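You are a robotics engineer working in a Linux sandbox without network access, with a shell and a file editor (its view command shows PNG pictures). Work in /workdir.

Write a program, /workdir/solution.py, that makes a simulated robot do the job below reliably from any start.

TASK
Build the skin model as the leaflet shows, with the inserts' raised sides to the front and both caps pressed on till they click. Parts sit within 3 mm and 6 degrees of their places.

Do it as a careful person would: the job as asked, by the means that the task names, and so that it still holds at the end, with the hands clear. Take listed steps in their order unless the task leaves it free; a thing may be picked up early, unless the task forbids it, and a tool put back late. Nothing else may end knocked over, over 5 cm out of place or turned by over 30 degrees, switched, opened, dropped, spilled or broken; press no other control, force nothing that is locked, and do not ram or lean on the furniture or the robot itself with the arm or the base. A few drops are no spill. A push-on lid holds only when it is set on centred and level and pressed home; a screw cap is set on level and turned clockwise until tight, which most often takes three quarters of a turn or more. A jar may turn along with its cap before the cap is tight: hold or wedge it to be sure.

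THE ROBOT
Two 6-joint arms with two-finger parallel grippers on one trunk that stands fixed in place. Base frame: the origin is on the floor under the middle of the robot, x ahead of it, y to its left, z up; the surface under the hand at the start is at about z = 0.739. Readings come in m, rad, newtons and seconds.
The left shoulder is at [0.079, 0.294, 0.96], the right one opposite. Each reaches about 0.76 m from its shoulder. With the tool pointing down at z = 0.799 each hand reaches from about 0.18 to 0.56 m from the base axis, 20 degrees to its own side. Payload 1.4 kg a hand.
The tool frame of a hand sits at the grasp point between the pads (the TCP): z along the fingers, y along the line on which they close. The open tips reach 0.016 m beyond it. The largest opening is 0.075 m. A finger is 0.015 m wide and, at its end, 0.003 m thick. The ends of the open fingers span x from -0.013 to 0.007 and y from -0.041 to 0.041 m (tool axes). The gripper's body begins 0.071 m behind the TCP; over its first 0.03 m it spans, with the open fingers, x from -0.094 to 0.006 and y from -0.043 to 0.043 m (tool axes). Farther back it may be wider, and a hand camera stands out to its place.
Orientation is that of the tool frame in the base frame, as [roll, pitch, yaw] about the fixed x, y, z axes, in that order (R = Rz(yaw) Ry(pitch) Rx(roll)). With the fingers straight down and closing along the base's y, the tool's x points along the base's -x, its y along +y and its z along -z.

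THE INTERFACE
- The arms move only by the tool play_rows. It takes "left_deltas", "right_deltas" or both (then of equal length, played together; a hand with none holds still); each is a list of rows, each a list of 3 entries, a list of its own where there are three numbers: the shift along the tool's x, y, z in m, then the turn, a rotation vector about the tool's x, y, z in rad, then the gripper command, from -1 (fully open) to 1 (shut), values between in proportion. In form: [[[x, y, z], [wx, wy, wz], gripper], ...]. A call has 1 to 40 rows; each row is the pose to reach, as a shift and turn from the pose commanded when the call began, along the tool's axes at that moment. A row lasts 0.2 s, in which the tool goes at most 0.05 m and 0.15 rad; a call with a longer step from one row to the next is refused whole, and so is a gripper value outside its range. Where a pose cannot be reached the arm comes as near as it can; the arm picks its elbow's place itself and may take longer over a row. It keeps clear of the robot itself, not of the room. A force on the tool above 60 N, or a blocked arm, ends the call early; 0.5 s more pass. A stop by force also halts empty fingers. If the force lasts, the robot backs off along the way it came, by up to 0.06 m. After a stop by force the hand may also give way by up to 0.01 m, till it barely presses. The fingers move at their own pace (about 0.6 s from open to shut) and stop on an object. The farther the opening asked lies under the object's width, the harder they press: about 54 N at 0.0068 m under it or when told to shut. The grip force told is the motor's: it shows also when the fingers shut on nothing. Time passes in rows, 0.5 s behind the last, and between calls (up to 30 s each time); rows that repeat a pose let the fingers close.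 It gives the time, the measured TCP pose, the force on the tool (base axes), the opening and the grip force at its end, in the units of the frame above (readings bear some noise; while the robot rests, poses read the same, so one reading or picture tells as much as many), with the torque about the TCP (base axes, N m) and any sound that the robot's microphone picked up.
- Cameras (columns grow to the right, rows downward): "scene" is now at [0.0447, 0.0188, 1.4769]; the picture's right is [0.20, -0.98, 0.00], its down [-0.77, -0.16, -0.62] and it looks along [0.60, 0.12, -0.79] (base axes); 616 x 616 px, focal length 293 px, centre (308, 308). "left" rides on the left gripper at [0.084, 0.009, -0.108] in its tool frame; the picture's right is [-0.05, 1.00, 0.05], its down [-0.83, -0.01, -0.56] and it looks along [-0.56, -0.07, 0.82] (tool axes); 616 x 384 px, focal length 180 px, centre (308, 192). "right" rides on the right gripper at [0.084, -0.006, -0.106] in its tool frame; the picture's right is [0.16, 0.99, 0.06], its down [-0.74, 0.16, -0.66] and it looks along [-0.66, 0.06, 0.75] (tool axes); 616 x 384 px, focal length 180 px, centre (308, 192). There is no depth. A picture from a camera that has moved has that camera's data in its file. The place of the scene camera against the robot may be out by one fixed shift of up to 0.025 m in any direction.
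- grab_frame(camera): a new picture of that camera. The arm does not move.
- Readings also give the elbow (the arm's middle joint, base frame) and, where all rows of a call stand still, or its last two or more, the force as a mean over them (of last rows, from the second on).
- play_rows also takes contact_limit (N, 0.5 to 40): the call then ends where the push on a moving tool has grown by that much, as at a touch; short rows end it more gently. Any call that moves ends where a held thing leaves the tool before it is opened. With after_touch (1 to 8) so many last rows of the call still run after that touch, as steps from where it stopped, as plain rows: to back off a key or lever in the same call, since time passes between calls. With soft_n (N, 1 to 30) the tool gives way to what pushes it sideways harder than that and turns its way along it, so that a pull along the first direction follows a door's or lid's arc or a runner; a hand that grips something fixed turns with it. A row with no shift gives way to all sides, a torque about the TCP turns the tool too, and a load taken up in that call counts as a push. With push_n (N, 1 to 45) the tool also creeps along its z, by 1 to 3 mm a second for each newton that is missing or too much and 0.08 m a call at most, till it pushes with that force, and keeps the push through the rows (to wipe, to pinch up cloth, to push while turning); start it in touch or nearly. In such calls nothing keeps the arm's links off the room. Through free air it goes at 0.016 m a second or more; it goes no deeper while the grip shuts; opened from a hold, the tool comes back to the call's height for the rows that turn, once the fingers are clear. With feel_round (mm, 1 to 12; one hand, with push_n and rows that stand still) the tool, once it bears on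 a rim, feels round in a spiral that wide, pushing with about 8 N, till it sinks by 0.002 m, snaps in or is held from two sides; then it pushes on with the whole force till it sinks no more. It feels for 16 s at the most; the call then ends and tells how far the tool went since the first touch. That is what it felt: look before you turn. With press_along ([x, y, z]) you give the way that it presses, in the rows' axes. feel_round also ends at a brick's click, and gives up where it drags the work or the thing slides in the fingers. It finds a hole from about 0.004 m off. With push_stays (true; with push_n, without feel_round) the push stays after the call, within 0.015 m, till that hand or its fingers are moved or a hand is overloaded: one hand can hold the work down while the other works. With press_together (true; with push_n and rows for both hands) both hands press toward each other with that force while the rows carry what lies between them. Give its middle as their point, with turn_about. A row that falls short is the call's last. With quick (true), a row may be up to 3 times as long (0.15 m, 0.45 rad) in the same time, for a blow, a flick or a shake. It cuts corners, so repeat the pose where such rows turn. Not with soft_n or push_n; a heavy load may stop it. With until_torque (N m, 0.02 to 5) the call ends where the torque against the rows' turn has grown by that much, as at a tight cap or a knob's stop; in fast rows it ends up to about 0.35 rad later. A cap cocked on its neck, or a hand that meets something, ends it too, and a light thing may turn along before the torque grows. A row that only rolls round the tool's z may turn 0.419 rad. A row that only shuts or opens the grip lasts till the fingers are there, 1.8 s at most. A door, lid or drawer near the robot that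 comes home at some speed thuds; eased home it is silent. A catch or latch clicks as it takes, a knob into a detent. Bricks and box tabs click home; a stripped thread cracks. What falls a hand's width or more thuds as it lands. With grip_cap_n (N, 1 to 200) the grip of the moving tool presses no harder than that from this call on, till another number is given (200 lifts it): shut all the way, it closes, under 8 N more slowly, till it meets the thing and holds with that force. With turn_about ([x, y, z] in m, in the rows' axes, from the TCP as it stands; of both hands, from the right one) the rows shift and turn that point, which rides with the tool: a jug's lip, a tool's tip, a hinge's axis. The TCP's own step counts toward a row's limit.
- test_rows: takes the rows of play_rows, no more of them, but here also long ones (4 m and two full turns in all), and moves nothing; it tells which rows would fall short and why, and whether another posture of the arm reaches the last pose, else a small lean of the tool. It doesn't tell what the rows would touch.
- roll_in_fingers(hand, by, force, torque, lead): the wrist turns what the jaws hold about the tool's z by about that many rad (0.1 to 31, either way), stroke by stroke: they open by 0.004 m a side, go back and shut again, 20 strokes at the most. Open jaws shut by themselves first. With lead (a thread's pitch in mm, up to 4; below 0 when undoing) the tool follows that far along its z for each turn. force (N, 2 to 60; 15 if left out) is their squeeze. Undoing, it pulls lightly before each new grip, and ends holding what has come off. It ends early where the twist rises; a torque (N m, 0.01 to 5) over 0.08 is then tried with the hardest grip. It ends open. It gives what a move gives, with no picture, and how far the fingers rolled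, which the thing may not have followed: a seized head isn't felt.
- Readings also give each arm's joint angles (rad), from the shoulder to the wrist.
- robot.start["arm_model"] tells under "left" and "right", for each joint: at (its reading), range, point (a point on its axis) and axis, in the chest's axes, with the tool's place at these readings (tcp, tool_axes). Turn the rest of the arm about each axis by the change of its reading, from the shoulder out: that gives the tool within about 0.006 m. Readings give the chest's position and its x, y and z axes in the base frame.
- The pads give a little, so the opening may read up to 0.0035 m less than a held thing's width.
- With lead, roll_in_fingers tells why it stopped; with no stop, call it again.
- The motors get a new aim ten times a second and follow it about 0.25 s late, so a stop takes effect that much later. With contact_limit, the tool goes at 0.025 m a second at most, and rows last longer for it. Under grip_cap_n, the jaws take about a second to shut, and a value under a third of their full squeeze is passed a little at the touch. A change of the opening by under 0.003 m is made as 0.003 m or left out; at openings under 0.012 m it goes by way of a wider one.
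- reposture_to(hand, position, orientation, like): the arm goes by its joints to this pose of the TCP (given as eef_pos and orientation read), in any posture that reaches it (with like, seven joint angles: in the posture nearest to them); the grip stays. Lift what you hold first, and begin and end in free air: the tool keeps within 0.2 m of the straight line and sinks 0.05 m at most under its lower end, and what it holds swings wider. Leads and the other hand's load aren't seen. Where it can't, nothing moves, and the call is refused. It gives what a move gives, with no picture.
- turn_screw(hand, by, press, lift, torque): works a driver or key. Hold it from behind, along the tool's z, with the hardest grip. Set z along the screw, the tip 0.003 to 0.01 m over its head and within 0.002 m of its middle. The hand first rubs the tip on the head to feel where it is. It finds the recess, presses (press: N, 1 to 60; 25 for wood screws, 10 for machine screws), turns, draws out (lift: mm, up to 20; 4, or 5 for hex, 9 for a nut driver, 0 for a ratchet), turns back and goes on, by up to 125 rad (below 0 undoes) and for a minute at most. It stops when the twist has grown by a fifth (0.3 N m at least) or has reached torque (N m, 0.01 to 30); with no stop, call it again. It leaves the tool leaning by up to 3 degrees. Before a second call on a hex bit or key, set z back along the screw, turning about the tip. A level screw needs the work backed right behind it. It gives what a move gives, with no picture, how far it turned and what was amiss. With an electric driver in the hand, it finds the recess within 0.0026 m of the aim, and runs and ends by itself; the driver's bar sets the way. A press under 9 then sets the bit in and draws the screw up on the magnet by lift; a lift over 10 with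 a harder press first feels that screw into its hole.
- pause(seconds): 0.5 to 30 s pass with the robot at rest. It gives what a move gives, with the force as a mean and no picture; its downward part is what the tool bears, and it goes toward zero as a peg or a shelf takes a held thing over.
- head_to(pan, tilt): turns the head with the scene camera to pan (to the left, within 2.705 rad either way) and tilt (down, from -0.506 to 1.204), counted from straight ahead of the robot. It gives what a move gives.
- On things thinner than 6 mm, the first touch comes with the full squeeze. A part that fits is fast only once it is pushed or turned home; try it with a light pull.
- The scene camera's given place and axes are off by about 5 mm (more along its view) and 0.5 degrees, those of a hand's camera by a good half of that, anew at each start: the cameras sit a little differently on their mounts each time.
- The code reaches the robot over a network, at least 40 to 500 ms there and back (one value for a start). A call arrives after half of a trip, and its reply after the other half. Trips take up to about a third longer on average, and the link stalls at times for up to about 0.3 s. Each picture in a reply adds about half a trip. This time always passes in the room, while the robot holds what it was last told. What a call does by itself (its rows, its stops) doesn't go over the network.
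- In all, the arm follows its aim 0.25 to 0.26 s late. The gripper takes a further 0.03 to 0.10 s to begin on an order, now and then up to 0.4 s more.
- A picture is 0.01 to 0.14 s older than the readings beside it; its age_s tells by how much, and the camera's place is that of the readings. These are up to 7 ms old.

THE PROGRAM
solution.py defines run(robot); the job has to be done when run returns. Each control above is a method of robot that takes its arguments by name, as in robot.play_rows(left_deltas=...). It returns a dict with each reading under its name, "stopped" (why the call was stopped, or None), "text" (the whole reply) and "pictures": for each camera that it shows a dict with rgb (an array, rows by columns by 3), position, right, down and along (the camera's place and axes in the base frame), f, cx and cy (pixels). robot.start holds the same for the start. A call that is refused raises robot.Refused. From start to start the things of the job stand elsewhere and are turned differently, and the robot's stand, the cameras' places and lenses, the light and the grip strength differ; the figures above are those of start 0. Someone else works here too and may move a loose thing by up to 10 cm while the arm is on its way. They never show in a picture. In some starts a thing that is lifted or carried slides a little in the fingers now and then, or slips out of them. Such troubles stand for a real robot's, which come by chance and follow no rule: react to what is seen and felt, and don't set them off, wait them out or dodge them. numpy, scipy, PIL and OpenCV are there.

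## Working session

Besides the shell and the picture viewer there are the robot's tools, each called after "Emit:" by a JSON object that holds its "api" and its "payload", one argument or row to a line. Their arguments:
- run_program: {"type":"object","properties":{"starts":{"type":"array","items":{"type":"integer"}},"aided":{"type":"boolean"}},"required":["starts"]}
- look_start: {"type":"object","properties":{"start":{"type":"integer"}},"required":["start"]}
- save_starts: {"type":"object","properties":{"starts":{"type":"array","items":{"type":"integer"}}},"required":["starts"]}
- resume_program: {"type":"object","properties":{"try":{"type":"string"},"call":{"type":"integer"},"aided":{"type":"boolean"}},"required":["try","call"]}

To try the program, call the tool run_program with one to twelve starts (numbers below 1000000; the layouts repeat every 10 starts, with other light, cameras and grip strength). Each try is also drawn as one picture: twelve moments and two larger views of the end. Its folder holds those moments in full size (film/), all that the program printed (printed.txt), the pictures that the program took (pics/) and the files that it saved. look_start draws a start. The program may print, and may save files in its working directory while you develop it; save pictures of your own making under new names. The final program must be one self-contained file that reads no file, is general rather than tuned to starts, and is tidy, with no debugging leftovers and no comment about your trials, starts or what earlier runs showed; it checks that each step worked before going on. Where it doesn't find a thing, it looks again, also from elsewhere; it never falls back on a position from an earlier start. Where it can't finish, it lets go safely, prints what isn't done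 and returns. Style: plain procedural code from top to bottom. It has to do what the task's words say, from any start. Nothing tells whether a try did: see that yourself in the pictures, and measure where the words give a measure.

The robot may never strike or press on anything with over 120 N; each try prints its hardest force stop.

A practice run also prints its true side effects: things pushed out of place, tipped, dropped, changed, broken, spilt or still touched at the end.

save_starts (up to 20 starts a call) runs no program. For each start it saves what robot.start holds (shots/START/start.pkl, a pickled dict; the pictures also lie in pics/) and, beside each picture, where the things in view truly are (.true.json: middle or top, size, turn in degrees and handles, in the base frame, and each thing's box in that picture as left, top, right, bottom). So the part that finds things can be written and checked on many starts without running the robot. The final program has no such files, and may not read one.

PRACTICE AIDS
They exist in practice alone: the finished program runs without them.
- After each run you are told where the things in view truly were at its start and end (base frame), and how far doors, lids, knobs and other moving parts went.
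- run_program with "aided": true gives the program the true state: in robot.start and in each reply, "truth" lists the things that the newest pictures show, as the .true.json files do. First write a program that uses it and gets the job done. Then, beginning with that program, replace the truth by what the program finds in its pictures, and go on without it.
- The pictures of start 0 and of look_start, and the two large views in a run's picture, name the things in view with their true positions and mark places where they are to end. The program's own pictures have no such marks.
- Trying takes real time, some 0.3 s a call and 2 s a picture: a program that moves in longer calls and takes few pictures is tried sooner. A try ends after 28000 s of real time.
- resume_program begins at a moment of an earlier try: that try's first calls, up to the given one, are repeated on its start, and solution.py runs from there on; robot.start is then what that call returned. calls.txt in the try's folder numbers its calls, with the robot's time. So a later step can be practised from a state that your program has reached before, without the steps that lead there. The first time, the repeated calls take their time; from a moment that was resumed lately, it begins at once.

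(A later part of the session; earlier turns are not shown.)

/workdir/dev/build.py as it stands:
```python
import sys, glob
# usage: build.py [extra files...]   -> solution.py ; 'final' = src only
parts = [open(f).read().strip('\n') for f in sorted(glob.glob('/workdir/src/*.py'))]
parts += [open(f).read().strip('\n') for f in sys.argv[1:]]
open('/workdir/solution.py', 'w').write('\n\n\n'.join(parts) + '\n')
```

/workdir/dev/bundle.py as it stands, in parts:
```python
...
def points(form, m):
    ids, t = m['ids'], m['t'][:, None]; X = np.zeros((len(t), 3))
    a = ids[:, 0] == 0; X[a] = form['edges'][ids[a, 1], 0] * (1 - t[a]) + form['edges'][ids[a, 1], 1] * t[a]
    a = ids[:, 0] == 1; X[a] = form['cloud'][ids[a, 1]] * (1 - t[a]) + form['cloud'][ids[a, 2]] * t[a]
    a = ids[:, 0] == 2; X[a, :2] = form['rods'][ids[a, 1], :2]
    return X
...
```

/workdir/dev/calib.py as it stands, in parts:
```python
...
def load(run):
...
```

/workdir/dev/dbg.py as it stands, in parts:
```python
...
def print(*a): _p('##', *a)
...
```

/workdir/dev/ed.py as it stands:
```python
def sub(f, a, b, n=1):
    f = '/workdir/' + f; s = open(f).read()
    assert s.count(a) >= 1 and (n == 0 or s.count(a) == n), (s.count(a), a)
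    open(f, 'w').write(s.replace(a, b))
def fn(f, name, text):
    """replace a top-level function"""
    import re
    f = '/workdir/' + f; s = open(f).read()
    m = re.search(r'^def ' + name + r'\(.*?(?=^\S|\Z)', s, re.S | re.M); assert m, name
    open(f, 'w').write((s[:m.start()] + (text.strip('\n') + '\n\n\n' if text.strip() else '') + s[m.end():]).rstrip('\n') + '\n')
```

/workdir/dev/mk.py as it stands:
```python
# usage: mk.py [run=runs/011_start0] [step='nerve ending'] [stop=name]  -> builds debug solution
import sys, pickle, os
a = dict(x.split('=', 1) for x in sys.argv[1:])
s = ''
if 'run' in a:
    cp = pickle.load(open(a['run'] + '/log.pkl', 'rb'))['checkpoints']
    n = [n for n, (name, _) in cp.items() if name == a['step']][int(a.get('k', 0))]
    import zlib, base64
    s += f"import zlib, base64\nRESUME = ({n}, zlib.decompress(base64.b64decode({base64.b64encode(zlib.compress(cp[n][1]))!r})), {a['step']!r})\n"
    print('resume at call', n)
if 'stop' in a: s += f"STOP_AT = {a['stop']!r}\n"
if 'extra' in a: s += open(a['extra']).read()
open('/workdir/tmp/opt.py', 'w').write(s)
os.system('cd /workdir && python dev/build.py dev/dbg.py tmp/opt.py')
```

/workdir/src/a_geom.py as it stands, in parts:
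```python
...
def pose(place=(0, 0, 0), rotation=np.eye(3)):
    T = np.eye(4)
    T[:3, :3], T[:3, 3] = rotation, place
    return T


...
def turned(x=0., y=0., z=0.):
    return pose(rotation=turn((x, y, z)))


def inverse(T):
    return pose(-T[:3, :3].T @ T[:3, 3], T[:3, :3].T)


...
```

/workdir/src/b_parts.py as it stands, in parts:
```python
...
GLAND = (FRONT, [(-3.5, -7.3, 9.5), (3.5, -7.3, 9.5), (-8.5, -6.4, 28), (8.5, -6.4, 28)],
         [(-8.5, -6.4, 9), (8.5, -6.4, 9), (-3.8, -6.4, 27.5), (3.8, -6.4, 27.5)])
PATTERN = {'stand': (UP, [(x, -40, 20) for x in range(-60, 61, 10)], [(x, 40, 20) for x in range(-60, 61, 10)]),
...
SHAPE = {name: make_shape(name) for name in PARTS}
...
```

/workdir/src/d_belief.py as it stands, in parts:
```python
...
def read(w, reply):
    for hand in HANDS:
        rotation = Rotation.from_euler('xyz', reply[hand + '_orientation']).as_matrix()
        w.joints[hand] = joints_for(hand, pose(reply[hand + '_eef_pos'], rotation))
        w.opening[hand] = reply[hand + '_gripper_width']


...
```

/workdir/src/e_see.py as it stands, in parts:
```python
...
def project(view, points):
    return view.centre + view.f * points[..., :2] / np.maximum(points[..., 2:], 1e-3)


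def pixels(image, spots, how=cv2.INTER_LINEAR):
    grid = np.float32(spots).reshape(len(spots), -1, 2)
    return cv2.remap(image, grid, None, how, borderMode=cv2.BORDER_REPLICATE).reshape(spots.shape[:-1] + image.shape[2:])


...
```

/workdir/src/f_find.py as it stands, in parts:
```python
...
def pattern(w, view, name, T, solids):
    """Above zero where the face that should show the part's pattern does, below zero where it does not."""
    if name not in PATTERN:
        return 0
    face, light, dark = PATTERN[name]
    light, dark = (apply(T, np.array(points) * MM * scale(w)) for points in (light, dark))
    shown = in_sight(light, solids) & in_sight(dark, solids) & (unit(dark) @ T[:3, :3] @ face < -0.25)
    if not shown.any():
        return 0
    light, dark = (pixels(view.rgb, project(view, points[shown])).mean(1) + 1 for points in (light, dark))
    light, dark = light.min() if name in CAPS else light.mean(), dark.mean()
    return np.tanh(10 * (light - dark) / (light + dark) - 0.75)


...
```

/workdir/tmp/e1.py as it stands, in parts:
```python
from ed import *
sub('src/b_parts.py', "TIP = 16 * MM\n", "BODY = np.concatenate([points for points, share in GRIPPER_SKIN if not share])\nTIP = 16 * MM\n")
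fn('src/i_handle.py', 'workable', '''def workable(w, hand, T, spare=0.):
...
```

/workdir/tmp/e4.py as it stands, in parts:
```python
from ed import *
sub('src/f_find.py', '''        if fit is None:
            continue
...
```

View /workdir/t/a.png

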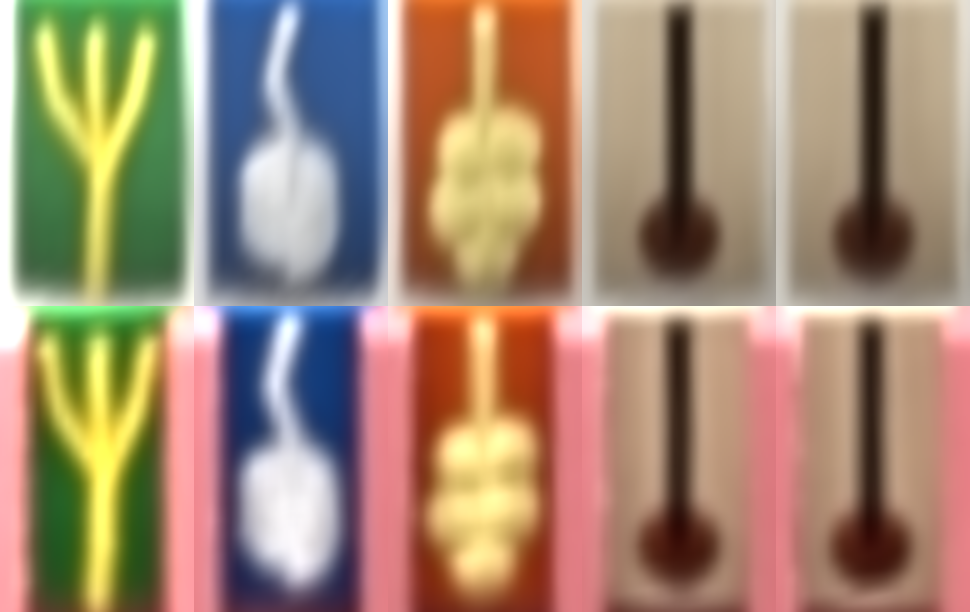

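```bash
cd /workdir && ./py - <<'EOF'
from ed import *
sub('src/b_parts.py', "[(-8.5, -6.4, 9), (8.5, -6.4, 9), (-3.8, -6.4, 27.5), (3.8, -6.4, 27.5)])", "[(-5, -6.4, 28), (5, -6.4, 28), (-8.5, -6.4, 9), (8.5, -6.4, 9)])")
EOF
cat > dev/faces2.py <<'EOF'
exec(open('/workdir/dev/lib.py').read())
out = pickle.load(open('tmp/faces.pkl', 'rb'))
for (name, kind), cs in out.items():
    vals = []; flips = []
    for r, n, T, s, f, c, rgb, sol in cs:
        v = SimpleNamespace(f=f, centre=c, rgb=np.float32(rgb)); w = SimpleNamespace(numbers={'sundries': [s]})
        vals.append(pattern(w, v, name, T, sol))
        centre = pose(SHAPE[name].middle * s); flips.append(pattern(w, v, name, T @ centre @ turned(y=np.pi) @ inverse(centre), sol))
    print(name, kind, len(vals), np.sort(vals)[:4], 'upside down', np.sort(flips)[-3:])
EOF
./py dev/faces2.py
```

```text
nerve ending tray 19 [0.99 0.99 0.99 1.  ] upside down [-0.97 -0.97 -0.96]
sweat gland tray 22 [0.84 0.85 0.85 0.89] upside down [-0.96 -0.96 -0.96]
oil gland tray 18 [0.41 0.43 0.63 0.65] upside down [-0.98 -0.97 -0.95]
right hair tray 19 [1. 1. 1. 1.] upside down [-0.46 -0.4  -0.35]
left hair tray 18 [1. 1. 1. 1.] upside down [-0.44 -0.44 -0.13]
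nerve ending seat 14 [1. 1. 1. 1.] upside down [-0.97 -0.97 -0.84]
sweat gland seat 13 [0.92 0.92 0.97 0.97] upside down [-0.96 -0.94 -0.66]
oil gland seat 13 [0.2  0.33 0.38 0.66] upside down [-0.92 -0.92 -0.89]
right hair seat 13 [1. 1. 1. 1.] upside down [-0.67 -0.64 -0.59]
left hair seat 13 [1. 1. 1. 1.] upside down [-0.67 -0.38 -0.  ]
```

```bash
cd /workdir && ./py - <<'EOF'
from ed import *
sub('src/f_find.py', """    light, dark = (pixels(view.rgb, project(view, points[shown])).mean(1) + 1 for points in (light, dark))
""", """    channels = [1] if name == 'oil gland' else [0, 1, 2]
    light, dark = (pixels(view.rgb, project(view, points[shown]))[:, channels].mean(1) + 1 for points in (light, dark))
""")
EOF
./py dev/faces2.py | grep oil; ./py dev/tfind3.py gland 2; ./py dev/tfind.py runs/019* runs/016_start14 | tail -22
```

```text
oil gland tray 18 [0.78 0.81 0.88 0.88] upside down [-0.99 -0.98 -0.97]
oil gland seat 13 [0.66 0.87 0.94 0.94] upside down [-0.97 -0.97 -0.95]

 0 of 76 yaw sd 1.0
0 20 77 oil gland tilt 0 off 24 [ 9. -9. -3. -3. 25.]
    pimple 148 0.496    pimple 148 0.4941 20 160 muscle tilt 180 off 0 [   6.    2.    1.  180. -180.]
    mole 148 0.4442 22 129 mole tilt 148 off 83 [ 2.  1. -3.  0. 24.]
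    mole 148 0.8723 22 145 pimple tilt 116 off 40 [nan nan nan nan nan]
    pimple 116 0.1084 22 147 pimple tilt 116 off 0 [   2.    5.   -5.    0. -116.]
    mole 0 0.075    mole 0 0.075    pimple 148 0.872    pimple 148 0.7225 24 244 epidermis tilt 32 off 0 [  62.   72. -117.  -83.  -32.]
6 24 246 epidermis tilt 32 off 0 [nan nan nan nan nan]
7 26 43 nerve ending tilt 68 off 39 [ 5. -1. -3.  1. 22.]
8 26 45 nerve ending tilt 68 off 0 [ 0. -2.  3.  1.  9.]
9 26 76 oil gland tilt 90 off 139 [nan nan nan nan nan]
    mole 148 0.07510 26 130 mole tilt 148 off 66 [   1.    1.    2.    0. -148.]
    mole 148 0.837    pimple 0 0.075    pimple 0 0.07552 of 63 cpu 43
```

```bash
cd /workdir && ./py dev/mk.py && wc -l solution.py
```

```text
1759 solution.py
```

Emit:
{"api": "run_program", "payload": {
  "starts": [40,41,42,43,44,45,46,47,48,49],
  "aided": true
}}

```text
start 40: the program ran to its end; ended at 831 s after 384 calls; force stops 0; side effects: none; picture: runs/022_start40/film.png
truly, at the start (base frame, m): skin model stand middle [0.517, 0.113, 0.803], turned -83.0 degrees; muscle layer middle [0.471, 0.369, 0.752], turned -90.0 degrees; fat layer middle [0.555, 0.368, 0.757], turned -92.0 degrees; dermis layer middle [0.64, 0.367, 0.763], turned -90.0 degrees; epidermis layer middle [0.625, -0.178, 0.75], turned -91.0 degrees; hair follicle insert middle [0.54, -0.104, 0.782], turned -86.0 degrees; oil gland insert middle [0.461, -0.254, 0.761], turned -93.0 degrees; sweat gland insert middle [0.461, -0.154, 0.761], turned -93.0 degrees; hair follicle insert middle [0.541, -0.253, 0.782], turned -91.0 degrees; nerve ending insert middle [0.461, -0.205, 0.761], turned -92.0 degrees; mole cap middle [0.54, -0.154, 0.751], turned -90.0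 degrees; pimple cap middle [0.541, -0.204, 0.751], turned -90.0 degrees; blue plug middle [0.42, -0.415, 0.745], turned 82.0 degrees; blue plug middle [0.421, -0.389, 0.745], turned 83.0 degrees; yellow plug middle [0.445, -0.432, 0.745], turned -71.0 degrees; yellow plug middle [0.447, -0.373, 0.745], turned 84.0 degrees
truly, at the end (base frame, m): skin model stand middle [0.336, 0.018, 0.803], turned -90.0 degrees; muscle layer middle [0.337, 0.018, 0.767], turned -90.0 degrees; fat layer middle [0.337, 0.019, 0.79], turned -89.0 degrees; dermis layer middle [0.336, 0.018, 0.825], turned -90.0 degrees; epidermis layer middle [0.336, 0.018, 0.852], turned -90.0 degrees; hair follicle insert middle [0.32, -0.011, 0.848], turned -90.0 degrees; oil gland insert middle [0.32, 0.047, 0.827], turned -90.0 degrees; sweat gland insert middle [0.32, 0.018, 0.827], turned -90.0 degrees; hair follicle insert middle [0.32, 0.076, 0.848], turned -90.0 degrees; nerve ending insert middle [0.321, -0.04, 0.827], turned -90.0 degrees; mole cap middle [0.348, 0.062, 0.867], turned -57.0 degrees; pimple cap middle [0.348, -0.025, 0.867], turned -57.0 degrees; blue plug middle [0.42, -0.415, 0.745], turned 82.0 degrees; blue plug middle [0.421, -0.389, 0.745], turned 83.0 degrees; yellow plug middle [0.445, -0.432, 0.745], turned -71.0 degrees; red plug middle [0.469, -0.448, 0.745], turned -79.0 degrees
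MB 380 cpu 42 looks 121 ['384 ## The skin model is built.']

start 41: the program ran to its end; ended at 852 s after 393 calls; force stops 0; side effects: none; picture: runs/022_start41/film.png
truly, at the start (base frame, m): skin model stand middle [0.557, 0.004, 0.81], turned -101.0 degrees; muscle layer middle [0.49, 0.319, 0.759], turned -86.0 degrees; fat layer middle [0.573, 0.323, 0.765], turned -88.0 degrees; dermis layer middle [0.656, 0.327, 0.771], turned -87.0 degrees; epidermis layer middle [0.633, -0.25, 0.757], turned -92.0 degrees; hair follicle insert middle [0.55, -0.17, 0.79], turned -87.0 degrees; oil gland insert middle [0.471, -0.329, 0.769], turned -94.0 degrees; sweat gland insert middle [0.472, -0.222, 0.769], turned -93.0 degrees; hair follicle insert middle [0.549, -0.329, 0.79], turned -91.0 degrees; nerve ending insert middle [0.471, -0.276, 0.769], turned -92.0 degrees; mole cap middle [0.55, -0.223, 0.758], turned -90.0 degrees; pimple cap middle [0.549, -0.276, 0.758], turned -90.0 degrees; blue plug middle [0.428, -0.503, 0.753], turned 82.0 degrees; blue plug middle [0.429, -0.477, 0.753], turned 84.0 degrees; yellow plug middle [0.453, -0.519, 0.753], turned -71.0 degrees; yellow plug middle [0.454, -0.461, 0.753], turned 84.0 degrees
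truly, at the end (base frame, m): skin model stand middle [0.334, 0.008, 0.81], turned -91.0 degrees; muscle layer middle [0.334, 0.008, 0.774], turned -91.0 degrees; fat layer middle [0.335, 0.008, 0.797], turned -91.0 degrees; dermis layer middle [0.334, 0.008, 0.831], turned -91.0 degrees; epidermis layer middle [0.334, 0.007, 0.858], turned -92.0 degrees; hair follicle insert middle [0.318, -0.019, 0.854], turned -90.0 degrees; oil gland insert middle [0.319, 0.037, 0.833], turned -91.0 degrees; sweat gland insert middle [0.319, 0.009, 0.833], turned -91.0 degrees; hair follicle insert middle [0.32, 0.066, 0.854], turned -91.0 degrees; nerve ending insert middle [0.317, -0.048, 0.833], turned -92.0 degrees; mole cap middle [0.347, 0.05, 0.872], turned -44.0 degrees; pimple cap middle [0.345, -0.035, 0.872], turned -47.0 degrees; blue plug middle [0.428, -0.503, 0.753], turned 82.0 degrees; blue plug middle [0.429, -0.477, 0.753], turned 84.0 degrees; yellow plug middle [0.453, -0.519, 0.753], turned -71.0 degrees; yellow plug middle [0.454, -0.461, 0.753], turned 84.0 degrees
truly, parts that move: ring light dimmer dial turns from 0 (shut) to 180 (open) degrees: 180 at the start, 180 to 180 on the way, 180 at the end
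MB 380 cpu 48 looks 147 ['393 ## The skin model is built.']

start 42: the program ran to its end; ended at 843 s after 403 calls; force stops 0; side effects: none; picture: runs/022_start42/film.png
truly, at the start (base frame, m): skin model stand middle [0.472, 0.072, 0.798], turned -103.0 degrees; muscle layer middle [0.465, 0.352, 0.748], turned -82.0 degrees; fat layer middle [0.548, 0.362, 0.753], turned -84.0 degrees; dermis layer middle [0.63, 0.372, 0.759], turned -83.0 degrees; epidermis layer middle [0.592, -0.225, 0.746], turned -97.0 degrees; hair follicle insert middle [0.516, -0.142, 0.778], turned -92.0 degrees; oil gland insert middle [0.423, -0.282, 0.757], turned -99.0 degrees; sweat gland insert middle [0.433, -0.183, 0.757], turned -99.0 degrees; hair follicle insert middle [0.501, -0.29, 0.778], turned -97.0 degrees; nerve ending insert middle [0.428, -0.233, 0.757], turned -98.0 degrees; mole cap middle [0.511, -0.191, 0.747], turned -96.0 degrees; pimple cap middle [0.506, -0.241, 0.747], turned -96.0 degrees; blue plug middle [0.392, -0.446, 0.742], turned 82.0 degrees; blue plug middle [0.393, -0.42, 0.742], turned 83.0 degrees; yellow plug middle [0.416, -0.464, 0.742], turned -73.0 degrees; yellow plug middle [0.42, -0.406, 0.742], turned 84.0 degrees
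truly, at the end (base frame, m): skin model stand middle [0.353, 0.058, 0.798], turned -91.0 degrees; muscle layer middle [0.353, 0.058, 0.763], turned -91.0 degrees; fat layer middle [0.353, 0.059, 0.785], turned -91.0 degrees; dermis layer middle [0.352, 0.059, 0.82], turned -92.0 degrees; epidermis layer middle [0.352, 0.059, 0.846], turned -91.0 degrees; hair follicle insert middle [0.336, 0.031, 0.842], turned -92.0 degrees; oil gland insert middle [0.338, 0.088, 0.821], turned -93.0 degrees; sweat gland insert middle [0.338, 0.059, 0.821], turned -92.0 degrees; hair follicle insert middle [0.339, 0.116, 0.842], turned -91.0 degrees; nerve ending insert middle [0.336, 0.003, 0.821], turned -92.0 degrees; mole cap middle [0.365, 0.101, 0.861], turned -53.0 degrees; pimple cap middle [0.363, 0.016, 0.861], turned -58.0 degrees; blue plug middle [0.392, -0.446, 0.742], turned 82.0 degrees; blue plug middle [0.393, -0.42, 0.742], turned 83.0 degrees; yellow plug middle [0.416, -0.464, 0.742], turned -73.0 degrees; red plug middle [0.44, -0.481, 0.742], turned -87.0 degrees
MB 373 cpu 46 looks 126 ['403 ## The skin model is built.']

start 43: the program ran to its end; ended at 751 s after 337 calls; force stops 0; side effects: none; picture: runs/022_start43/film.png
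truly, at the start (base frame, m): skin model stand middle [0.486, 0.006, 0.805], turned -101.0 degrees; muscle layer middle [0.5, 0.316, 0.753], turned -81.0 degrees; fat layer middle [0.582, 0.328, 0.759], turned -83.0 degrees; dermis layer middle [0.663, 0.34, 0.765], turned -81.0 degrees; epidermis layer middle [0.617, -0.264, 0.751], turned -94.0 degrees; hair follicle insert middle [0.537, -0.187, 0.784], turned -89.0 degrees; oil gland insert middle [0.455, -0.334, 0.762], turned -95.0 degrees; sweat gland insert middle [0.458, -0.233, 0.762], turned -95.0 degrees; hair follicle insert middle [0.532, -0.336, 0.784], turned -93.0 degrees; nerve ending insert middle [0.456, -0.284, 0.762], turned -94.0 degrees; mole cap middle [0.536, -0.236, 0.752], turned -92.0 degrees; pimple cap middle [0.534, -0.287, 0.752], turned -92.0 degrees; blue plug middle [0.405, -0.489, 0.747], turned 80.0 degrees; blue plug middle [0.406, -0.463, 0.747], turned 81.0 degrees; yellow plug middle [0.429, -0.507, 0.747], turned -72.0 degrees; yellow plug middle [0.432, -0.449, 0.747], turned 82.0 degrees
truly, at the end (base frame, m): skin model stand middle [0.334, 0.004, 0.805], turned -91.0 degrees; muscle layer middle [0.335, 0.004, 0.769], turned -91.0 degrees; fat layer middle [0.335, 0.005, 0.792], turned -91.0 degrees; dermis layer middle [0.334, 0.005, 0.828], turned -91.0 degrees; epidermis layer middle [0.334, 0.005, 0.855], turned -91.0 degrees; hair follicle insert middle [0.318, -0.024, 0.851], turned -92.0 degrees; oil gland insert middle [0.319, 0.034, 0.829], turned -91.0 degrees; sweat gland insert middle [0.318, 0.005, 0.829], turned -92.0 degrees; hair follicle insert middle [0.32, 0.065, 0.851], turned -91.0 degrees; nerve ending insert middle [0.317, -0.054, 0.829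], turned -90.0 degrees; mole cap middle [0.347, 0.048, 0.87], turned -50.0 degrees; pimple cap middle [0.345, -0.04, 0.87], turned -49.0 degrees; blue plug middle [0.405, -0.489, 0.747], turned 80.0 degrees; blue plug middle [0.406, -0.463, 0.747], turned 81.0 degrees; yellow plug middle [0.429, -0.507, 0.747], turned -72.0 degrees; yellow plug middle [0.432, -0.449, 0.747], turned 82.0 degrees
MB 358 cpu 39 looks 118 ['337 ## The skin model is built.']

start 44: the program ran to its end; ended at 1172 s after 487 calls; force stops 0; side effects: none; picture: runs/022_start44/film.png
truly, at the start (base frame, m): skin model stand middle [0.414, 0.107, 0.811], turned -65.0 degrees; muscle layer middle [0.388, 0.42, 0.759], turned -93.0 degrees; fat layer middle [0.471, 0.414, 0.765], turned -95.0 degrees; dermis layer middle [0.554, 0.408, 0.771], turned -93.0 degrees; epidermis layer middle [0.604, -0.149, 0.757], turned -78.0 degrees; hair follicle insert middle [0.506, -0.093, 0.79], turned -73.0 degrees; oil gland insert middle [0.465, -0.26, 0.769], turned -80.0 degrees; sweat gland insert middle [0.441, -0.161, 0.769], turned -80.0 degrees; hair follicle insert middle [0.541, -0.242, 0.79], turned -78.0 degrees; nerve ending insert middle [0.453, -0.211, 0.769], turned -79.0 degrees; mole cap middle [0.517, -0.143, 0.758], turned -77.0 degrees; pimple cap middle [0.529, -0.193, 0.758], turned -77.0 degrees; blue plug middle [0.446, -0.425, 0.753], turned 88.0 degrees; blue plug middle [0.443, -0.399, 0.753], turned 57.0 degrees; yellow plug middle [0.473, -0.438, 0.753], turned -55.0 degrees; yellow plug middle [0.466, -0.38, 0.753], turned 90.0 degrees
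truly, at the end (base frame, m): skin model stand middle [0.345, 0.071, 0.811], turned -90.0 degrees; muscle layer middle [0.346, 0.071, 0.775], turned -90.0 degrees; fat layer middle [0.346, 0.071, 0.798], turned -90.0 degrees; dermis layer middle [0.345, 0.07, 0.833], turned -89.0 degrees; epidermis layer middle [0.345, 0.071, 0.86], turned -90.0 degrees; hair follicle insert middle [0.33, 0.041, 0.856], turned -88.0 degrees; oil gland insert middle [0.33, 0.099, 0.835], turned -89.0 degrees; sweat gland insert middle [0.33, 0.07, 0.835], turned -89.0 degrees; hair follicle insert middle [0.328, 0.129, 0.856], turned -89.0 degrees; nerve ending insert middle [0.331, 0.012, 0.835], turned -89.0 degrees; mole cap middle [0.357, 0.115, 0.876], turned -42.0 degrees; pimple cap middle [0.357, 0.028, 0.876], turned -42.0 degrees; blue plug middle [0.446, -0.425, 0.753], turned 88.0 degrees; blue plug middle [0.443, -0.399, 0.753], turned 57.0 degrees; yellow plug middle [0.473, -0.438, 0.753], turned -55.0 degrees; layer tray middle [0.471, 0.414, 0.752], turned -94.0 degrees
MB 382 cpu 60 looks 162 ['487 ## The skin model is built.']

start 45: the program ran to its end; ended at 788 s after 355 calls; force stops 0; side effects: none; picture: runs/022_start45/film.png
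truly, at the start (base frame, m): skin model stand middle [0.482, 0.072, 0.813], turned -114.0 degrees; muscle layer middle [0.494, 0.387, 0.761], turned -99.0 degrees; fat layer middle [0.572, 0.372, 0.767], turned -101.0 degrees; dermis layer middle [0.651, 0.358, 0.773], turned -100.0 degrees; epidermis layer middle [0.581, -0.212, 0.759], turned -100.0 degrees; hair follicle insert middle [0.514, -0.122, 0.793], turned -95.0 degrees; oil gland insert middle [0.415, -0.266, 0.771], turned -102.0 degrees; sweat gland insert middle [0.432, -0.162, 0.771], turned -102.0 degrees; hair follicle insert middle [0.49, -0.278, 0.793], turned -100.0 degrees; nerve ending insert middle [0.423, -0.215, 0.771], turned -101.0 degrees; mole cap middle [0.506, -0.174, 0.76], turned -99.0 degrees; pimple cap middle [0.498, -0.226, 0.76], turned -99.0 degrees; blue plug middle [0.365, -0.426, 0.755], turned 77.0 degrees; blue plug middle [0.369, -0.4, 0.755], turned 79.0 degrees; yellow plug middle [0.389, -0.445, 0.755], turned -73.0 degrees; red plug middle [0.412, -0.464, 0.755], turned -88.0 degrees
truly, at the end (base frame, m): skin model stand middle [0.318, 0.035, 0.813], turned -90.0 degrees; muscle layer middle [0.317, 0.036, 0.777], turned -89.0 degrees; fat layer middle [0.317, 0.035, 0.8], turned -89.0 degrees; dermis layer middle [0.317, 0.036, 0.836], turned -90.0 degrees; epidermis layer middle [0.318, 0.035, 0.863], turned -90.0 degrees; hair follicle insert middle [0.302, 0.007, 0.859], turned -90.0 degrees; oil gland insert middle [0.301, 0.066, 0.837], turned -88.0 degrees; sweat gland insert middle [0.301, 0.037, 0.837], turned -89.0 degrees; hair follicle insert middle [0.301, 0.095, 0.859], turned -90.0 degrees; nerve ending insert middle [0.301, -0.023, 0.837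], turned -89.0 degrees; mole cap middle [0.329, 0.08, 0.878], turned -60.0 degrees; pimple cap middle [0.33, -0.009, 0.878], turned -60.0 degrees; blue plug middle [0.365, -0.426, 0.755], turned 77.0 degrees; yellow plug middle [0.389, -0.445, 0.755], turned -73.0 degrees; blue plug middle [0.369, -0.4, 0.755], turned 79.0 degrees; red plug middle [0.412, -0.464, 0.755], turned -88.0 degrees
MB 347 cpu 46 looks 127 ['157 sweat gland has shifted in the finge', '167 sweat gland has shifted in the finge', '355 ## The skin model is built.']

start 46: the program ran to its end; ended at 833 s after 367 calls; force stops 0; side effects: none; picture: runs/022_start46/film.png
truly, at the start (base frame, m): skin model stand middle [0.468, 0.135, 0.803], turned -82.0 degrees; muscle layer middle [0.424, 0.409, 0.754], turned -80.0 degrees; fat layer middle [0.506, 0.423, 0.759], turned -82.0 degrees; dermis layer middle [0.587, 0.436, 0.765], turned -80.0 degrees; epidermis layer middle [0.619, -0.151, 0.752], turned -88.0 degrees; hair follicle insert middle [0.531, -0.077, 0.783], turned -83.0 degrees; oil gland insert middle [0.464, -0.24, 0.763], turned -90.0 degrees; sweat gland insert middle [0.458, -0.134, 0.763], turned -89.0 degrees; hair follicle insert middle [0.542, -0.235, 0.783], turned -87.0 degrees; nerve ending insert middle [0.461, -0.188, 0.763], turned -88.0 degrees; mole cap middle [0.535, -0.129, 0.753], turned -86.0 degrees; pimple cap middle [0.538, -0.183, 0.753], turned -86.0 degrees; blue plug middle [0.457, -0.401, 0.748], turned 89.0 degrees; blue plug middle [0.455, -0.375, 0.748], turned 91.0 degrees; yellow plug middle [0.483, -0.415, 0.748], turned -65.0 degrees; yellow plug middle [0.478, -0.357, 0.748], turned 92.0 degrees
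truly, at the end (base frame, m): skin model stand middle [0.327, 0.015, 0.803], turned -91.0 degrees; muscle layer middle [0.327, 0.016, 0.768], turned -91.0 degrees; fat layer middle [0.328, 0.016, 0.791], turned -91.0 degrees; dermis layer middle [0.327, 0.016, 0.824], turned -92.0 degrees; epidermis layer middle [0.327, 0.016, 0.85], turned -91.0 degrees; hair follicle insert middle [0.313, 0.073, 0.846], turned -92.0 degrees; oil gland insert middle [0.312, 0.044, 0.826], turned -91.0 degrees; sweat gland insert middle [0.312, 0.017, 0.826], turned -92.0 degrees; hair follicle insert middle [0.311, -0.011, 0.846], turned -91.0 degrees; nerve ending insert middle [0.311, -0.039, 0.826], turned -91.0 degrees; mole cap middle [0.339, 0.057, 0.865], turned -52.0 degrees; pimple cap middle [0.338, -0.027, 0.865], turned -49.0 degrees; blue plug middle [0.457, -0.401, 0.748], turned 89.0 degrees; blue plug middle [0.455, -0.375, 0.748], turned 91.0 degrees; layer tray middle [0.506, 0.423, 0.747], turned -81.0 degrees; yellow plug middle [0.483, -0.415, 0.748], turned -65.0 degrees
MB 394 cpu 45 looks 129 ['367 ## The skin model is built.']

start 47: the program ran to its end; ended at 724 s after 364 calls; force stops 0; side effects: none; picture: runs/022_start47/film.png
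truly, at the start (base frame, m): skin model stand middle [0.478, 0.12, 0.799], turned -117.0 degrees; muscle layer middle [0.437, 0.399, 0.747], turned -93.0 degrees; fat layer middle [0.518, 0.393, 0.753], turned -95.0 degrees; dermis layer middle [0.599, 0.388, 0.759], turned -93.0 degrees; epidermis layer middle [0.577, -0.178, 0.745], turned -93.0 degrees; hair follicle insert middle [0.498, -0.1, 0.778], turned -88.0 degrees; oil gland insert middle [0.417, -0.249, 0.757], turned -95.0 degrees; sweat gland insert middle [0.42, -0.148, 0.757], turned -95.0 degrees; hair follicle insert middle [0.494, -0.251, 0.778], turned -93.0 degrees; nerve ending insert middle [0.419, -0.199, 0.757], turned -94.0 degrees; mole cap middle [0.497, -0.15, 0.746], turned -92.0 degrees; pimple cap middle [0.495, -0.201, 0.746], turned -92.0 degrees; blue plug middle [0.375, -0.406, 0.741], turned -77.0 degrees; blue plug middle [0.376, -0.38, 0.741], turned -82.0 degrees; yellow plug middle [0.4, -0.423, 0.741], turned -69.0 degrees; red plug middle [0.425, -0.44, 0.741], turned -86.0 degrees
truly, at the end (base frame, m): skin model stand middle [0.336, 0.082, 0.799], turned -90.0 degrees; muscle layer middle [0.337, 0.082, 0.763], turned -90.0 degrees; fat layer middle [0.337, 0.081, 0.786], turned -90.0 degrees; dermis layer middle [0.336, 0.081, 0.821], turned -90.0 degrees; epidermis layer middle [0.336, 0.082, 0.848], turned -91.0 degrees; hair follicle insert middle [0.32, 0.14, 0.844], turned -90.0 degrees; oil gland insert middle [0.321, 0.11, 0.823], turned -90.0 degrees; sweat gland insert middle [0.32, 0.081, 0.823], turned -90.0 degrees; hair follicle insert middle [0.32, 0.052, 0.844], turned -90.0 degrees; nerve ending insert middle [0.321, 0.024, 0.823], turned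 -90.0 degrees; mole cap middle [0.348, 0.125, 0.863], turned -53.0 degrees; pimple cap middle [0.347, 0.038, 0.863], turned -56.0 degrees; blue plug middle [0.375, -0.406, 0.741], turned -77.0 degrees; yellow plug middle [0.4, -0.423, 0.741], turned -69.0 degrees; blue plug middle [0.376, -0.38, 0.741], turned -82.0 degrees; red plug middle [0.425, -0.44, 0.741], turned -86.0 degrees
MB 386 cpu 45 looks 136 ['364 ## The skin model is built.']

start 48: the program ran to its end; ended at 873 s after 364 calls; force stops 0; side effects: none; picture: runs/022_start48/film.png
truly, at the start (base frame, m): skin model stand middle [0.514, 0.04, 0.799], turned -88.0 degrees; muscle layer middle [0.512, 0.312, 0.749], turned -93.0 degrees; fat layer middle [0.593, 0.306, 0.755], turned -95.0 degrees; dermis layer middle [0.675, 0.301, 0.76], turned -93.0 degrees; epidermis layer middle [0.666, -0.272, 0.747], turned -94.0 degrees; hair follicle insert middle [0.588, -0.193, 0.779], turned -89.0 degrees; oil gland insert middle [0.504, -0.338, 0.758], turned -96.0 degrees; sweat gland insert middle [0.509, -0.239, 0.758], turned -96.0 degrees; hair follicle insert middle [0.581, -0.342, 0.779], turned -94.0 degrees; nerve ending insert middle [0.506, -0.289, 0.758], turned -95.0 degrees; mole cap middle [0.586, -0.243, 0.748], turned -93.0 degrees; pimple cap middle [0.583, -0.293, 0.748], turned -93.0 degrees; blue plug middle [0.469, -0.489, 0.743], turned 82.0 degrees; blue plug middle [0.469, -0.515, 0.743], turned 81.0 degrees; yellow plug middle [0.495, -0.473, 0.743], turned 83.0 degrees; yellow plug middle [0.494, -0.532, 0.743], turned -65.0 degrees
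truly, at the end (base frame, m): skin model stand middle [0.331, 0.032, 0.799], turned -91.0 degrees; muscle layer middle [0.331, 0.032, 0.764], turned -91.0 degrees; fat layer middle [0.332, 0.032, 0.786], turned -91.0 degrees; dermis layer middle [0.331, 0.032, 0.82], turned -91.0 degrees; epidermis layer middle [0.331, 0.032, 0.846], turned -91.0 degrees; hair follicle insert middle [0.316, 0.089, 0.842], turned -91.0 degrees; oil gland insert middle [0.316, 0.06, 0.822], turned -91.0 degrees; sweat gland insert middle [0.316, 0.032, 0.822], turned -90.0 degrees; hair follicle insert middle [0.316, 0.004, 0.842], turned -90.0 degrees; nerve ending insert middle [0.316, -0.023, 0.822], turned -91.0 degrees; mole cap middle [0.343, 0.074, 0.861], turned -68.0 degrees; pimple cap middle [0.342, -0.01, 0.861], turned -64.0 degrees; blue plug middle [0.469, -0.515, 0.743], turned 81.0 degrees; blue plug middle [0.469, -0.489, 0.743], turned 82.0 degrees; yellow plug middle [0.494, -0.532, 0.743], turned -65.0 degrees; yellow plug middle [0.495, -0.473, 0.743], turned 83.0 degrees
truly, parts that move: ring light dimmer dial turns from 0 (shut) to 180 (open) degrees: 180 at the start, 180 to 180 on the way, 180 at the end; ring light power switch turns from 0 (shut) to 50 (open) degrees: -0 at the start, -0 to -0 on the way, -0 at the end
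MB 377 cpu 44 looks 125 ['43 muscle slipped out of the fingers.', '364 ## The skin model is built.']

start 49: the program ran to its end; ended at 780 s after 378 calls; force stops 0; side effects: none; picture: runs/022_start49/film.png
truly, at the start (base frame, m): skin model stand middle [0.479, 0.059, 0.793], turned -62.0 degrees; muscle layer middle [0.483, 0.336, 0.743], turned -84.0 degrees; fat layer middle [0.565, 0.343, 0.749], turned -86.0 degrees; dermis layer middle [0.647, 0.35, 0.755], turned -85.0 degrees; epidermis layer middle [0.642, -0.181, 0.742], turned -85.0 degrees; hair follicle insert middle [0.552, -0.113, 0.773], turned -80.0 degrees; oil gland insert middle [0.492, -0.275, 0.752], turned -87.0 degrees; sweat gland insert middle [0.481, -0.173, 0.752], turned -87.0 degrees; hair follicle insert middle [0.569, -0.266, 0.773], turned -85.0 degrees; nerve ending insert middle [0.487, -0.224, 0.752], turned -86.0 degrees; mole cap middle [0.558, -0.164, 0.742], turned -84.0 degrees; pimple cap middle [0.563, -0.216, 0.742], turned -84.0 degrees; blue plug middle [0.478, -0.437, 0.737], turned 86.0 degrees; blue plug middle [0.476, -0.411, 0.737], turned 87.0 degrees; yellow plug middle [0.504, -0.451, 0.737], turned -61.0 degrees; yellow plug middle [0.5, -0.393, 0.737], turned 88.0 degrees
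truly, at the end (base frame, m): skin model stand middle [0.345, 0.019, 0.793], turned -90.0 degrees; muscle layer middle [0.345, 0.019, 0.758], turned -90.0 degrees; fat layer middle [0.344, 0.019, 0.78], turned -90.0 degrees; dermis layer middle [0.344, 0.019, 0.814], turned -91.0 degrees; epidermis layer middle [0.344, 0.019, 0.84], turned -90.0 degrees; hair follicle insert middle [0.329, -0.009, 0.836], turned -91.0 degrees; oil gland insert middle [0.33, 0.047, 0.816], turned -92.0 degrees; sweat gland insert middle [0.329, 0.019, 0.816], turned -92.0 degrees; hair follicle insert middle [0.33, 0.075, 0.836], turned -91.0 degrees; nerve ending insert middle [0.329, -0.037, 0.816], turned -90.0 degrees; mole cap middle [0.356, 0.06, 0.855], turned -41.0 degrees; pimple cap middle [0.356, -0.023, 0.855], turned -37.0 degrees; blue plug middle [0.478, -0.437, 0.737], turned 86.0 degrees; blue plug middle [0.476, -0.411, 0.737], turned 87.0 degrees; yellow plug middle [0.504, -0.451, 0.737], turned -61.0 degrees; yellow plug middle [0.5, -0.393, 0.737], turned 88.0 degrees
MB 354 cpu 43 looks 126 ['378 ## The skin model is built.']
```

```bash
cd /workdir; mkdir -p bak && cp -r src bak/src_022; ./py dev/ev.py runs/022*; cat dev/ev.py
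```

```text
022_start40 pecks [1, 1, 1, 1, 1, 1, 1, 1, 1, 1, 1] looks [20, 11, 11, 9, 9, 9, 9, 9, 11, 10, 10]
   21l held stand [-4.1 0.4 2.2] [-0.7 -2.9 -0.7]; 117 moved dermis [-65. -2. 0.] 0.0; 268 moved epidermis [-51. -1. 0.] 0.0; 268 moved pimple [-4. 0. 0.] 0.0; 277 moved mole [-6. 0. 0.] 1.0; 277 moved pimple [-5. 0. 0.] 0.0; 301l held mole [ 0.3 -0.1 0.1] [ 1.2 2.9 -0.3]; 349l held pimpl [ 0.5 -0.3 -0.1] [3.1 4.2 0.5]; 356l held pimpl [ 0.6 -0.5 1. ] [ 3.3 12.6 -1.8]
022_start41 pecks [1, 1, 1, 1, 1, 1, 1, 1, 1, 1, 1] looks [13, 15, 17, 10, 13, 11, 15, 9, 11, 13, 17]
   20r held stand [-23.8 -7.8 14.3] [ 9.9 -4.1 18.9]; 98 moved dermis [-70. -3. 0.] 0.0; 155l held nerve [-0.9 -0. -3. ] [ 0. -0.4 -0.1]; 289 moved epidermis [-54. 1. 0.] 0.0; 289 moved mole [-5. 0. 0.] 0.0; 289 moved pimple [-6. 0. 0.] 0.0; 297 moved mole [-7. 0. 0.] 7.0; 297 moved pimple [-4. 0. 0.] 1.0; 322l held mole [ 0.5 -0.2 -0.2] [ 2.4 3.4 -0.9]; 326l held mole [0.3 1. 0.3] [-6.4 6.4 -3.3]; 330l held mole [0. 0.1 0.1] [-2.2 0.8 -3.4]
022_start42 pecks [1, 1, 1, 1, 1, 1, 1, 1, 1, 1, 1] looks [14, 9, 11, 18, 9, 9, 9, 13, 9, 12, 10]
   10 moved stand [ 93. -33. 0.] 1.0; 23l held stand [-12.1 1.1 5.9] [-4.4 -4.6 -8.2]; 88 moved dermis [-48. -5. 0.] 0.0
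022_start43 pecks [1, 2, 1, 1, 1, 1, 1, 1, 1, 2, 1] looks [17, 9, 11, 9, 9, 11, 9, 9, 13, 9, 9]
   20r held stand [-20.7 -6.4 10.4] [ 7.9 -4.3 15.3]; 41r held muscl [ 4.9 0.2 -2.2] [-0.3 1.2 0.1]; 44l held muscl [-4.9 -0.1 2.1] [ 0.1 -1.1 -0.1]; 96 moved dermis [-65. -7. 0.] 0.0; 130r held nerve [ 0.5 -0.4 2.1] [ 0.2 1.5 -0.9]; 251 moved epidermis [-51. -1. 0.] 0.0; 251 moved mole [-4. 0. 0.] 1.0; 251 moved pimple [-5. 1. 0.] 1.0; 261 moved mole [-5. 0. 0.] 1.0; 261 moved pimple [-6. 0. 0.] 1.0; 290l held mole [0. 0. 0.4] [ 0.3 3. -0.1]; 320l held pimpl [ 0.2 -0.1 0.3] [1.7 3.3 0.3]
022_start44 pecks [1, 1, 1, 1, 1, 1, 1, 1, 0, 1, 8, 1] looks [15, 15, 11, 20, 9, 13, 9, 11, 7, 11, 27, 11]
   21l held stand [-3.7 0. 1.2] [ 0.2 -3.8 0.9]; 132r held nerve [-0.9 -0. 2.3] [ 0.1 1.8 -0.2]; 234l held sweat [-1.2 -0. -2.9] [ 0.1 -0.5 -0.1]; 360 moved epidermis [-17. 25. 0.] -1.0; 367 moved epidermis [-19. -4. 0.] 0.0; 399r held mole [ 1.4 0.8 -1. ] [-5.2 -1.5 1.7]; 400l held mole [-3.3 -0.2 2.5] [ 2.1 -2.6 -0.4]; 416l held mole [ 1.7 0. -1.7] [ 0.2 4. -1. ]; 420l held mole [ 0.3 -1.9 -2.6] [12.7 23.2 -1.8]; 423r held mole [-10. 0.9 -13.1] [-8.2 -7.4 6.7]; 424l held mole [ 8.3 3.2 15.5] [ 9.9 -6. -11. ]; 427r held mole [ 0.1 -2.5 1.9] [ -5.7 -13.8 19.5]; 432l held mole [-2.2 -0. -0.5] [-0.2 -0.6 -0.1]; 440l held mole [ 1.5 0. -1.4] [ 0.3 4.6 -0.1]; 468l held pimpl [-0.6 -0.3 0.4] [ 3.4 -4. -1.3]
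022_start45 pecks [1, 1, 1, 1, 3, 1, 1, 1, 1, 1, 1] looks [15, 9, 11, 9, 24, 9, 9, 11, 9, 9, 9]
   21l held stand [-14.6 0.8 7.8] [-4.1 -6.3 -7.7]; 92 moved dermis [-81. 12. 0.] 0.0; 186l held sweat [0.9 0.1 2.3] [-0.1 5.6 -0. ]; 189r held sweat [-1.3 -0.3 -1.4] [ 0.6 -4. -0.3]; 193l held sweat [-1.3 -0. -2.5] [ 0.1 -1.2 -0. ]; 308l held mole [ 0.9 -0.2 -0.8] [ 1.3 3.9 -0.1]
022_start46 pecks [1, 1, 1, 1, 1, 1, 1, 1, 1, 1, 1] looks [13, 9, 11, 11, 9, 15, 13, 15, 12, 9, 9]
   21l held stand [-2.1 0.2 1.3] [-0.4 -1.6 -0.5]; 87 moved dermis [-14. -3. 0.] 0.0; 247r held left [-1.2 -0.5 1.8] [ 0.6 1. -0.3]; 281 moved epidermis [-56. -1. 0.] 0.0; 281 moved mole [-7. 0. 0.] 1.0; 281 moved pimple [-8. 0. 0.] 3.0; 295r held epide [-3.6 0.1 0.9] [-0.3 -0.5 -0.5]; 295 moved mole [-8. -1. 0.] 2.0; 295 moved pimple [-8. 0. 0.] 3.0; 321l held mole [ 0.5 -0.1 -0.3] [1. 3.5 0.3]; 356l held pimpl [ 0.1 -0.2 0.5] [1.7 3.9 0.5]
022_start47 pecks [1, 1, 1, 1, 1, 1, 1, 1, 1, 1, 1] looks [17, 15, 11, 9, 9, 9, 9, 11, 13, 19, 11]
   22l held stand [-3.4 0.5 3.2] [-2. -1.5 -2.6]; 111l held dermi [-2.7 3.7 -1. ] [-0.7 0.2 13.3]; 303l held mole [ 0.3 -0.1 -0.7] [-0.2 14.8 -2.6]; 306r held mole [-1.1 -0.2 1.4] [ 2.6 -15.4 -1.6]; 307l held mole [-0.6 -0.4 0.2] [ 3.3 -6.1 -1.5]; 311l held mole [ 1.8 -0. 2. ] [0.3 1.9 0.3]; 314r held mole [-2.1 0.3 -1.2] [-1.5 -0.3 0.6]; 346l held pimpl [ 0.4 -0.3 -0.3] [ 2.5 2.1 -0.2]
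022_start48 pecks [3, 1, 1, 1, 1, 1, 1, 1, 1, 1, 1] looks [18, 13, 11, 9, 11, 9, 9, 9, 13, 10, 10]
   20l held stand [-23.5 5.8 14.7] [ -9.9 -4.9 -16.9]; 46 moved muscle [-25. -36. 8.] -1.0; 86 moved fat [-29. 2. 0.] 0.0; 121 moved dermis [-112. 4. 0.] 1.0; 277 moved epidermis [-98. 7. 0.] 0.0; 277 moved mole [-50. 4. 0.] -12.0; 277 moved pimple [-51. 4. 0.] -11.0; 285 moved mole [-9. 1. 0.] -8.0; 285 moved pimple [-8. 1. 0.] -6.0; 345r held pimpl [-0.1 0.1 0.5] [-0.3 -3.3 0.4]
022_start49 pecks [1, 1, 1, 1, 2, 1, 1, 1, 1, 1, 1] looks [13, 11, 16, 11, 11, 9, 9, 9, 13, 12, 9]
   20l held stand [-16.7 5.9 6. ] [ -7.5 -4.5 -13.4]; 91 moved dermis [-21. -2. 0.] 1.0; 98 moved dermis [-14. -1. 0.] 0.0; 105 moved dermis [-5. -1. 0.] 0.0; 118l held dermi [-0.8 -1.4 -2.1] [-0.3 -0.3 -0.2]; 186l held sweat [-1.8 -0. -2. ] [-0. -4. -0.2]; 274 moved epidermis [-50. -3. 0.] -1.0; 281 moved epidermis [-27. -1. 0.] 0.0; 281 moved mole [-26. -3. 0.] 12.0; 281 moved pimple [-26. -2. 0.] 11.0; 291 moved mole [-7. -1. 0.] 0.0; 291 moved pimple [-7. -1. 0.] 0.0; 316l held mole [-1.2 0.4 1.5] [-3.1 -1. 0.7]; 320l held mole [ 2.4 1.9 -1. ] [-9.7 16.7 -4.1]; 323r held mole [-0.7 -1.1 -0. ] [ 3.7 -5.9 1.7]; 326r held mole [-0.1 -0.3 -0.4] [ 0.8 -3.1 -0. ]
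# events in runs: belief jumps of held parts, true jumps of unheld things, pecks
exec(open('/workdir/dev/lib.py').read())
for r in sys.argv[1:]:
    d = pickle.load(open(r + '/log.pkl', 'rb')); last = {}; out = []; touched = set()
    for n, cam, b, a, truth in d['looks']:
        b, a = (SimpleNamespace(**pickle.loads(x)) for x in (b, a))
        for h in HANDS:
            p = held_by(b, h)
            if p:
                touched.add('hair' if p in HAIRS else p)
                if a.parent.get(p) != h: continue
                e = to_six(a.local[p] @ inverse(b.local[p])) / spread(1, 1); m = (a.local[p] - b.local[p])[:3, 3] / MM
                if norm(m) > 2.2 or norm(e[3:]) > 3: out.append(f'{n}{cam[0]} held {p[:5]} {m.round(1)} {e[3:].round(1)}')
        for t in truth:
            k = tname(t)
            if k == 'hair' or 'plug' in k: continue
            if k in last and k not in touched and norm(np.array(t['centre']) - last[k]['centre']) > 0.004: out.append(f"{n} moved {k} {((np.array(t['centre']) - last[k]['centre']) / MM).round()} {t['yaw'] - last[k]['yaw']}")
            last[k] = t
    tr = open(r + '/trace.txt').read().split('==== STEP ')[1:]
    print(r[5:], 'pecks', [s.count('deeper') for s in tr], 'looks', [s.count('look ') for s in tr]); print('   ' + '; '.join(' '.join(o.split()) for o in out))
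```

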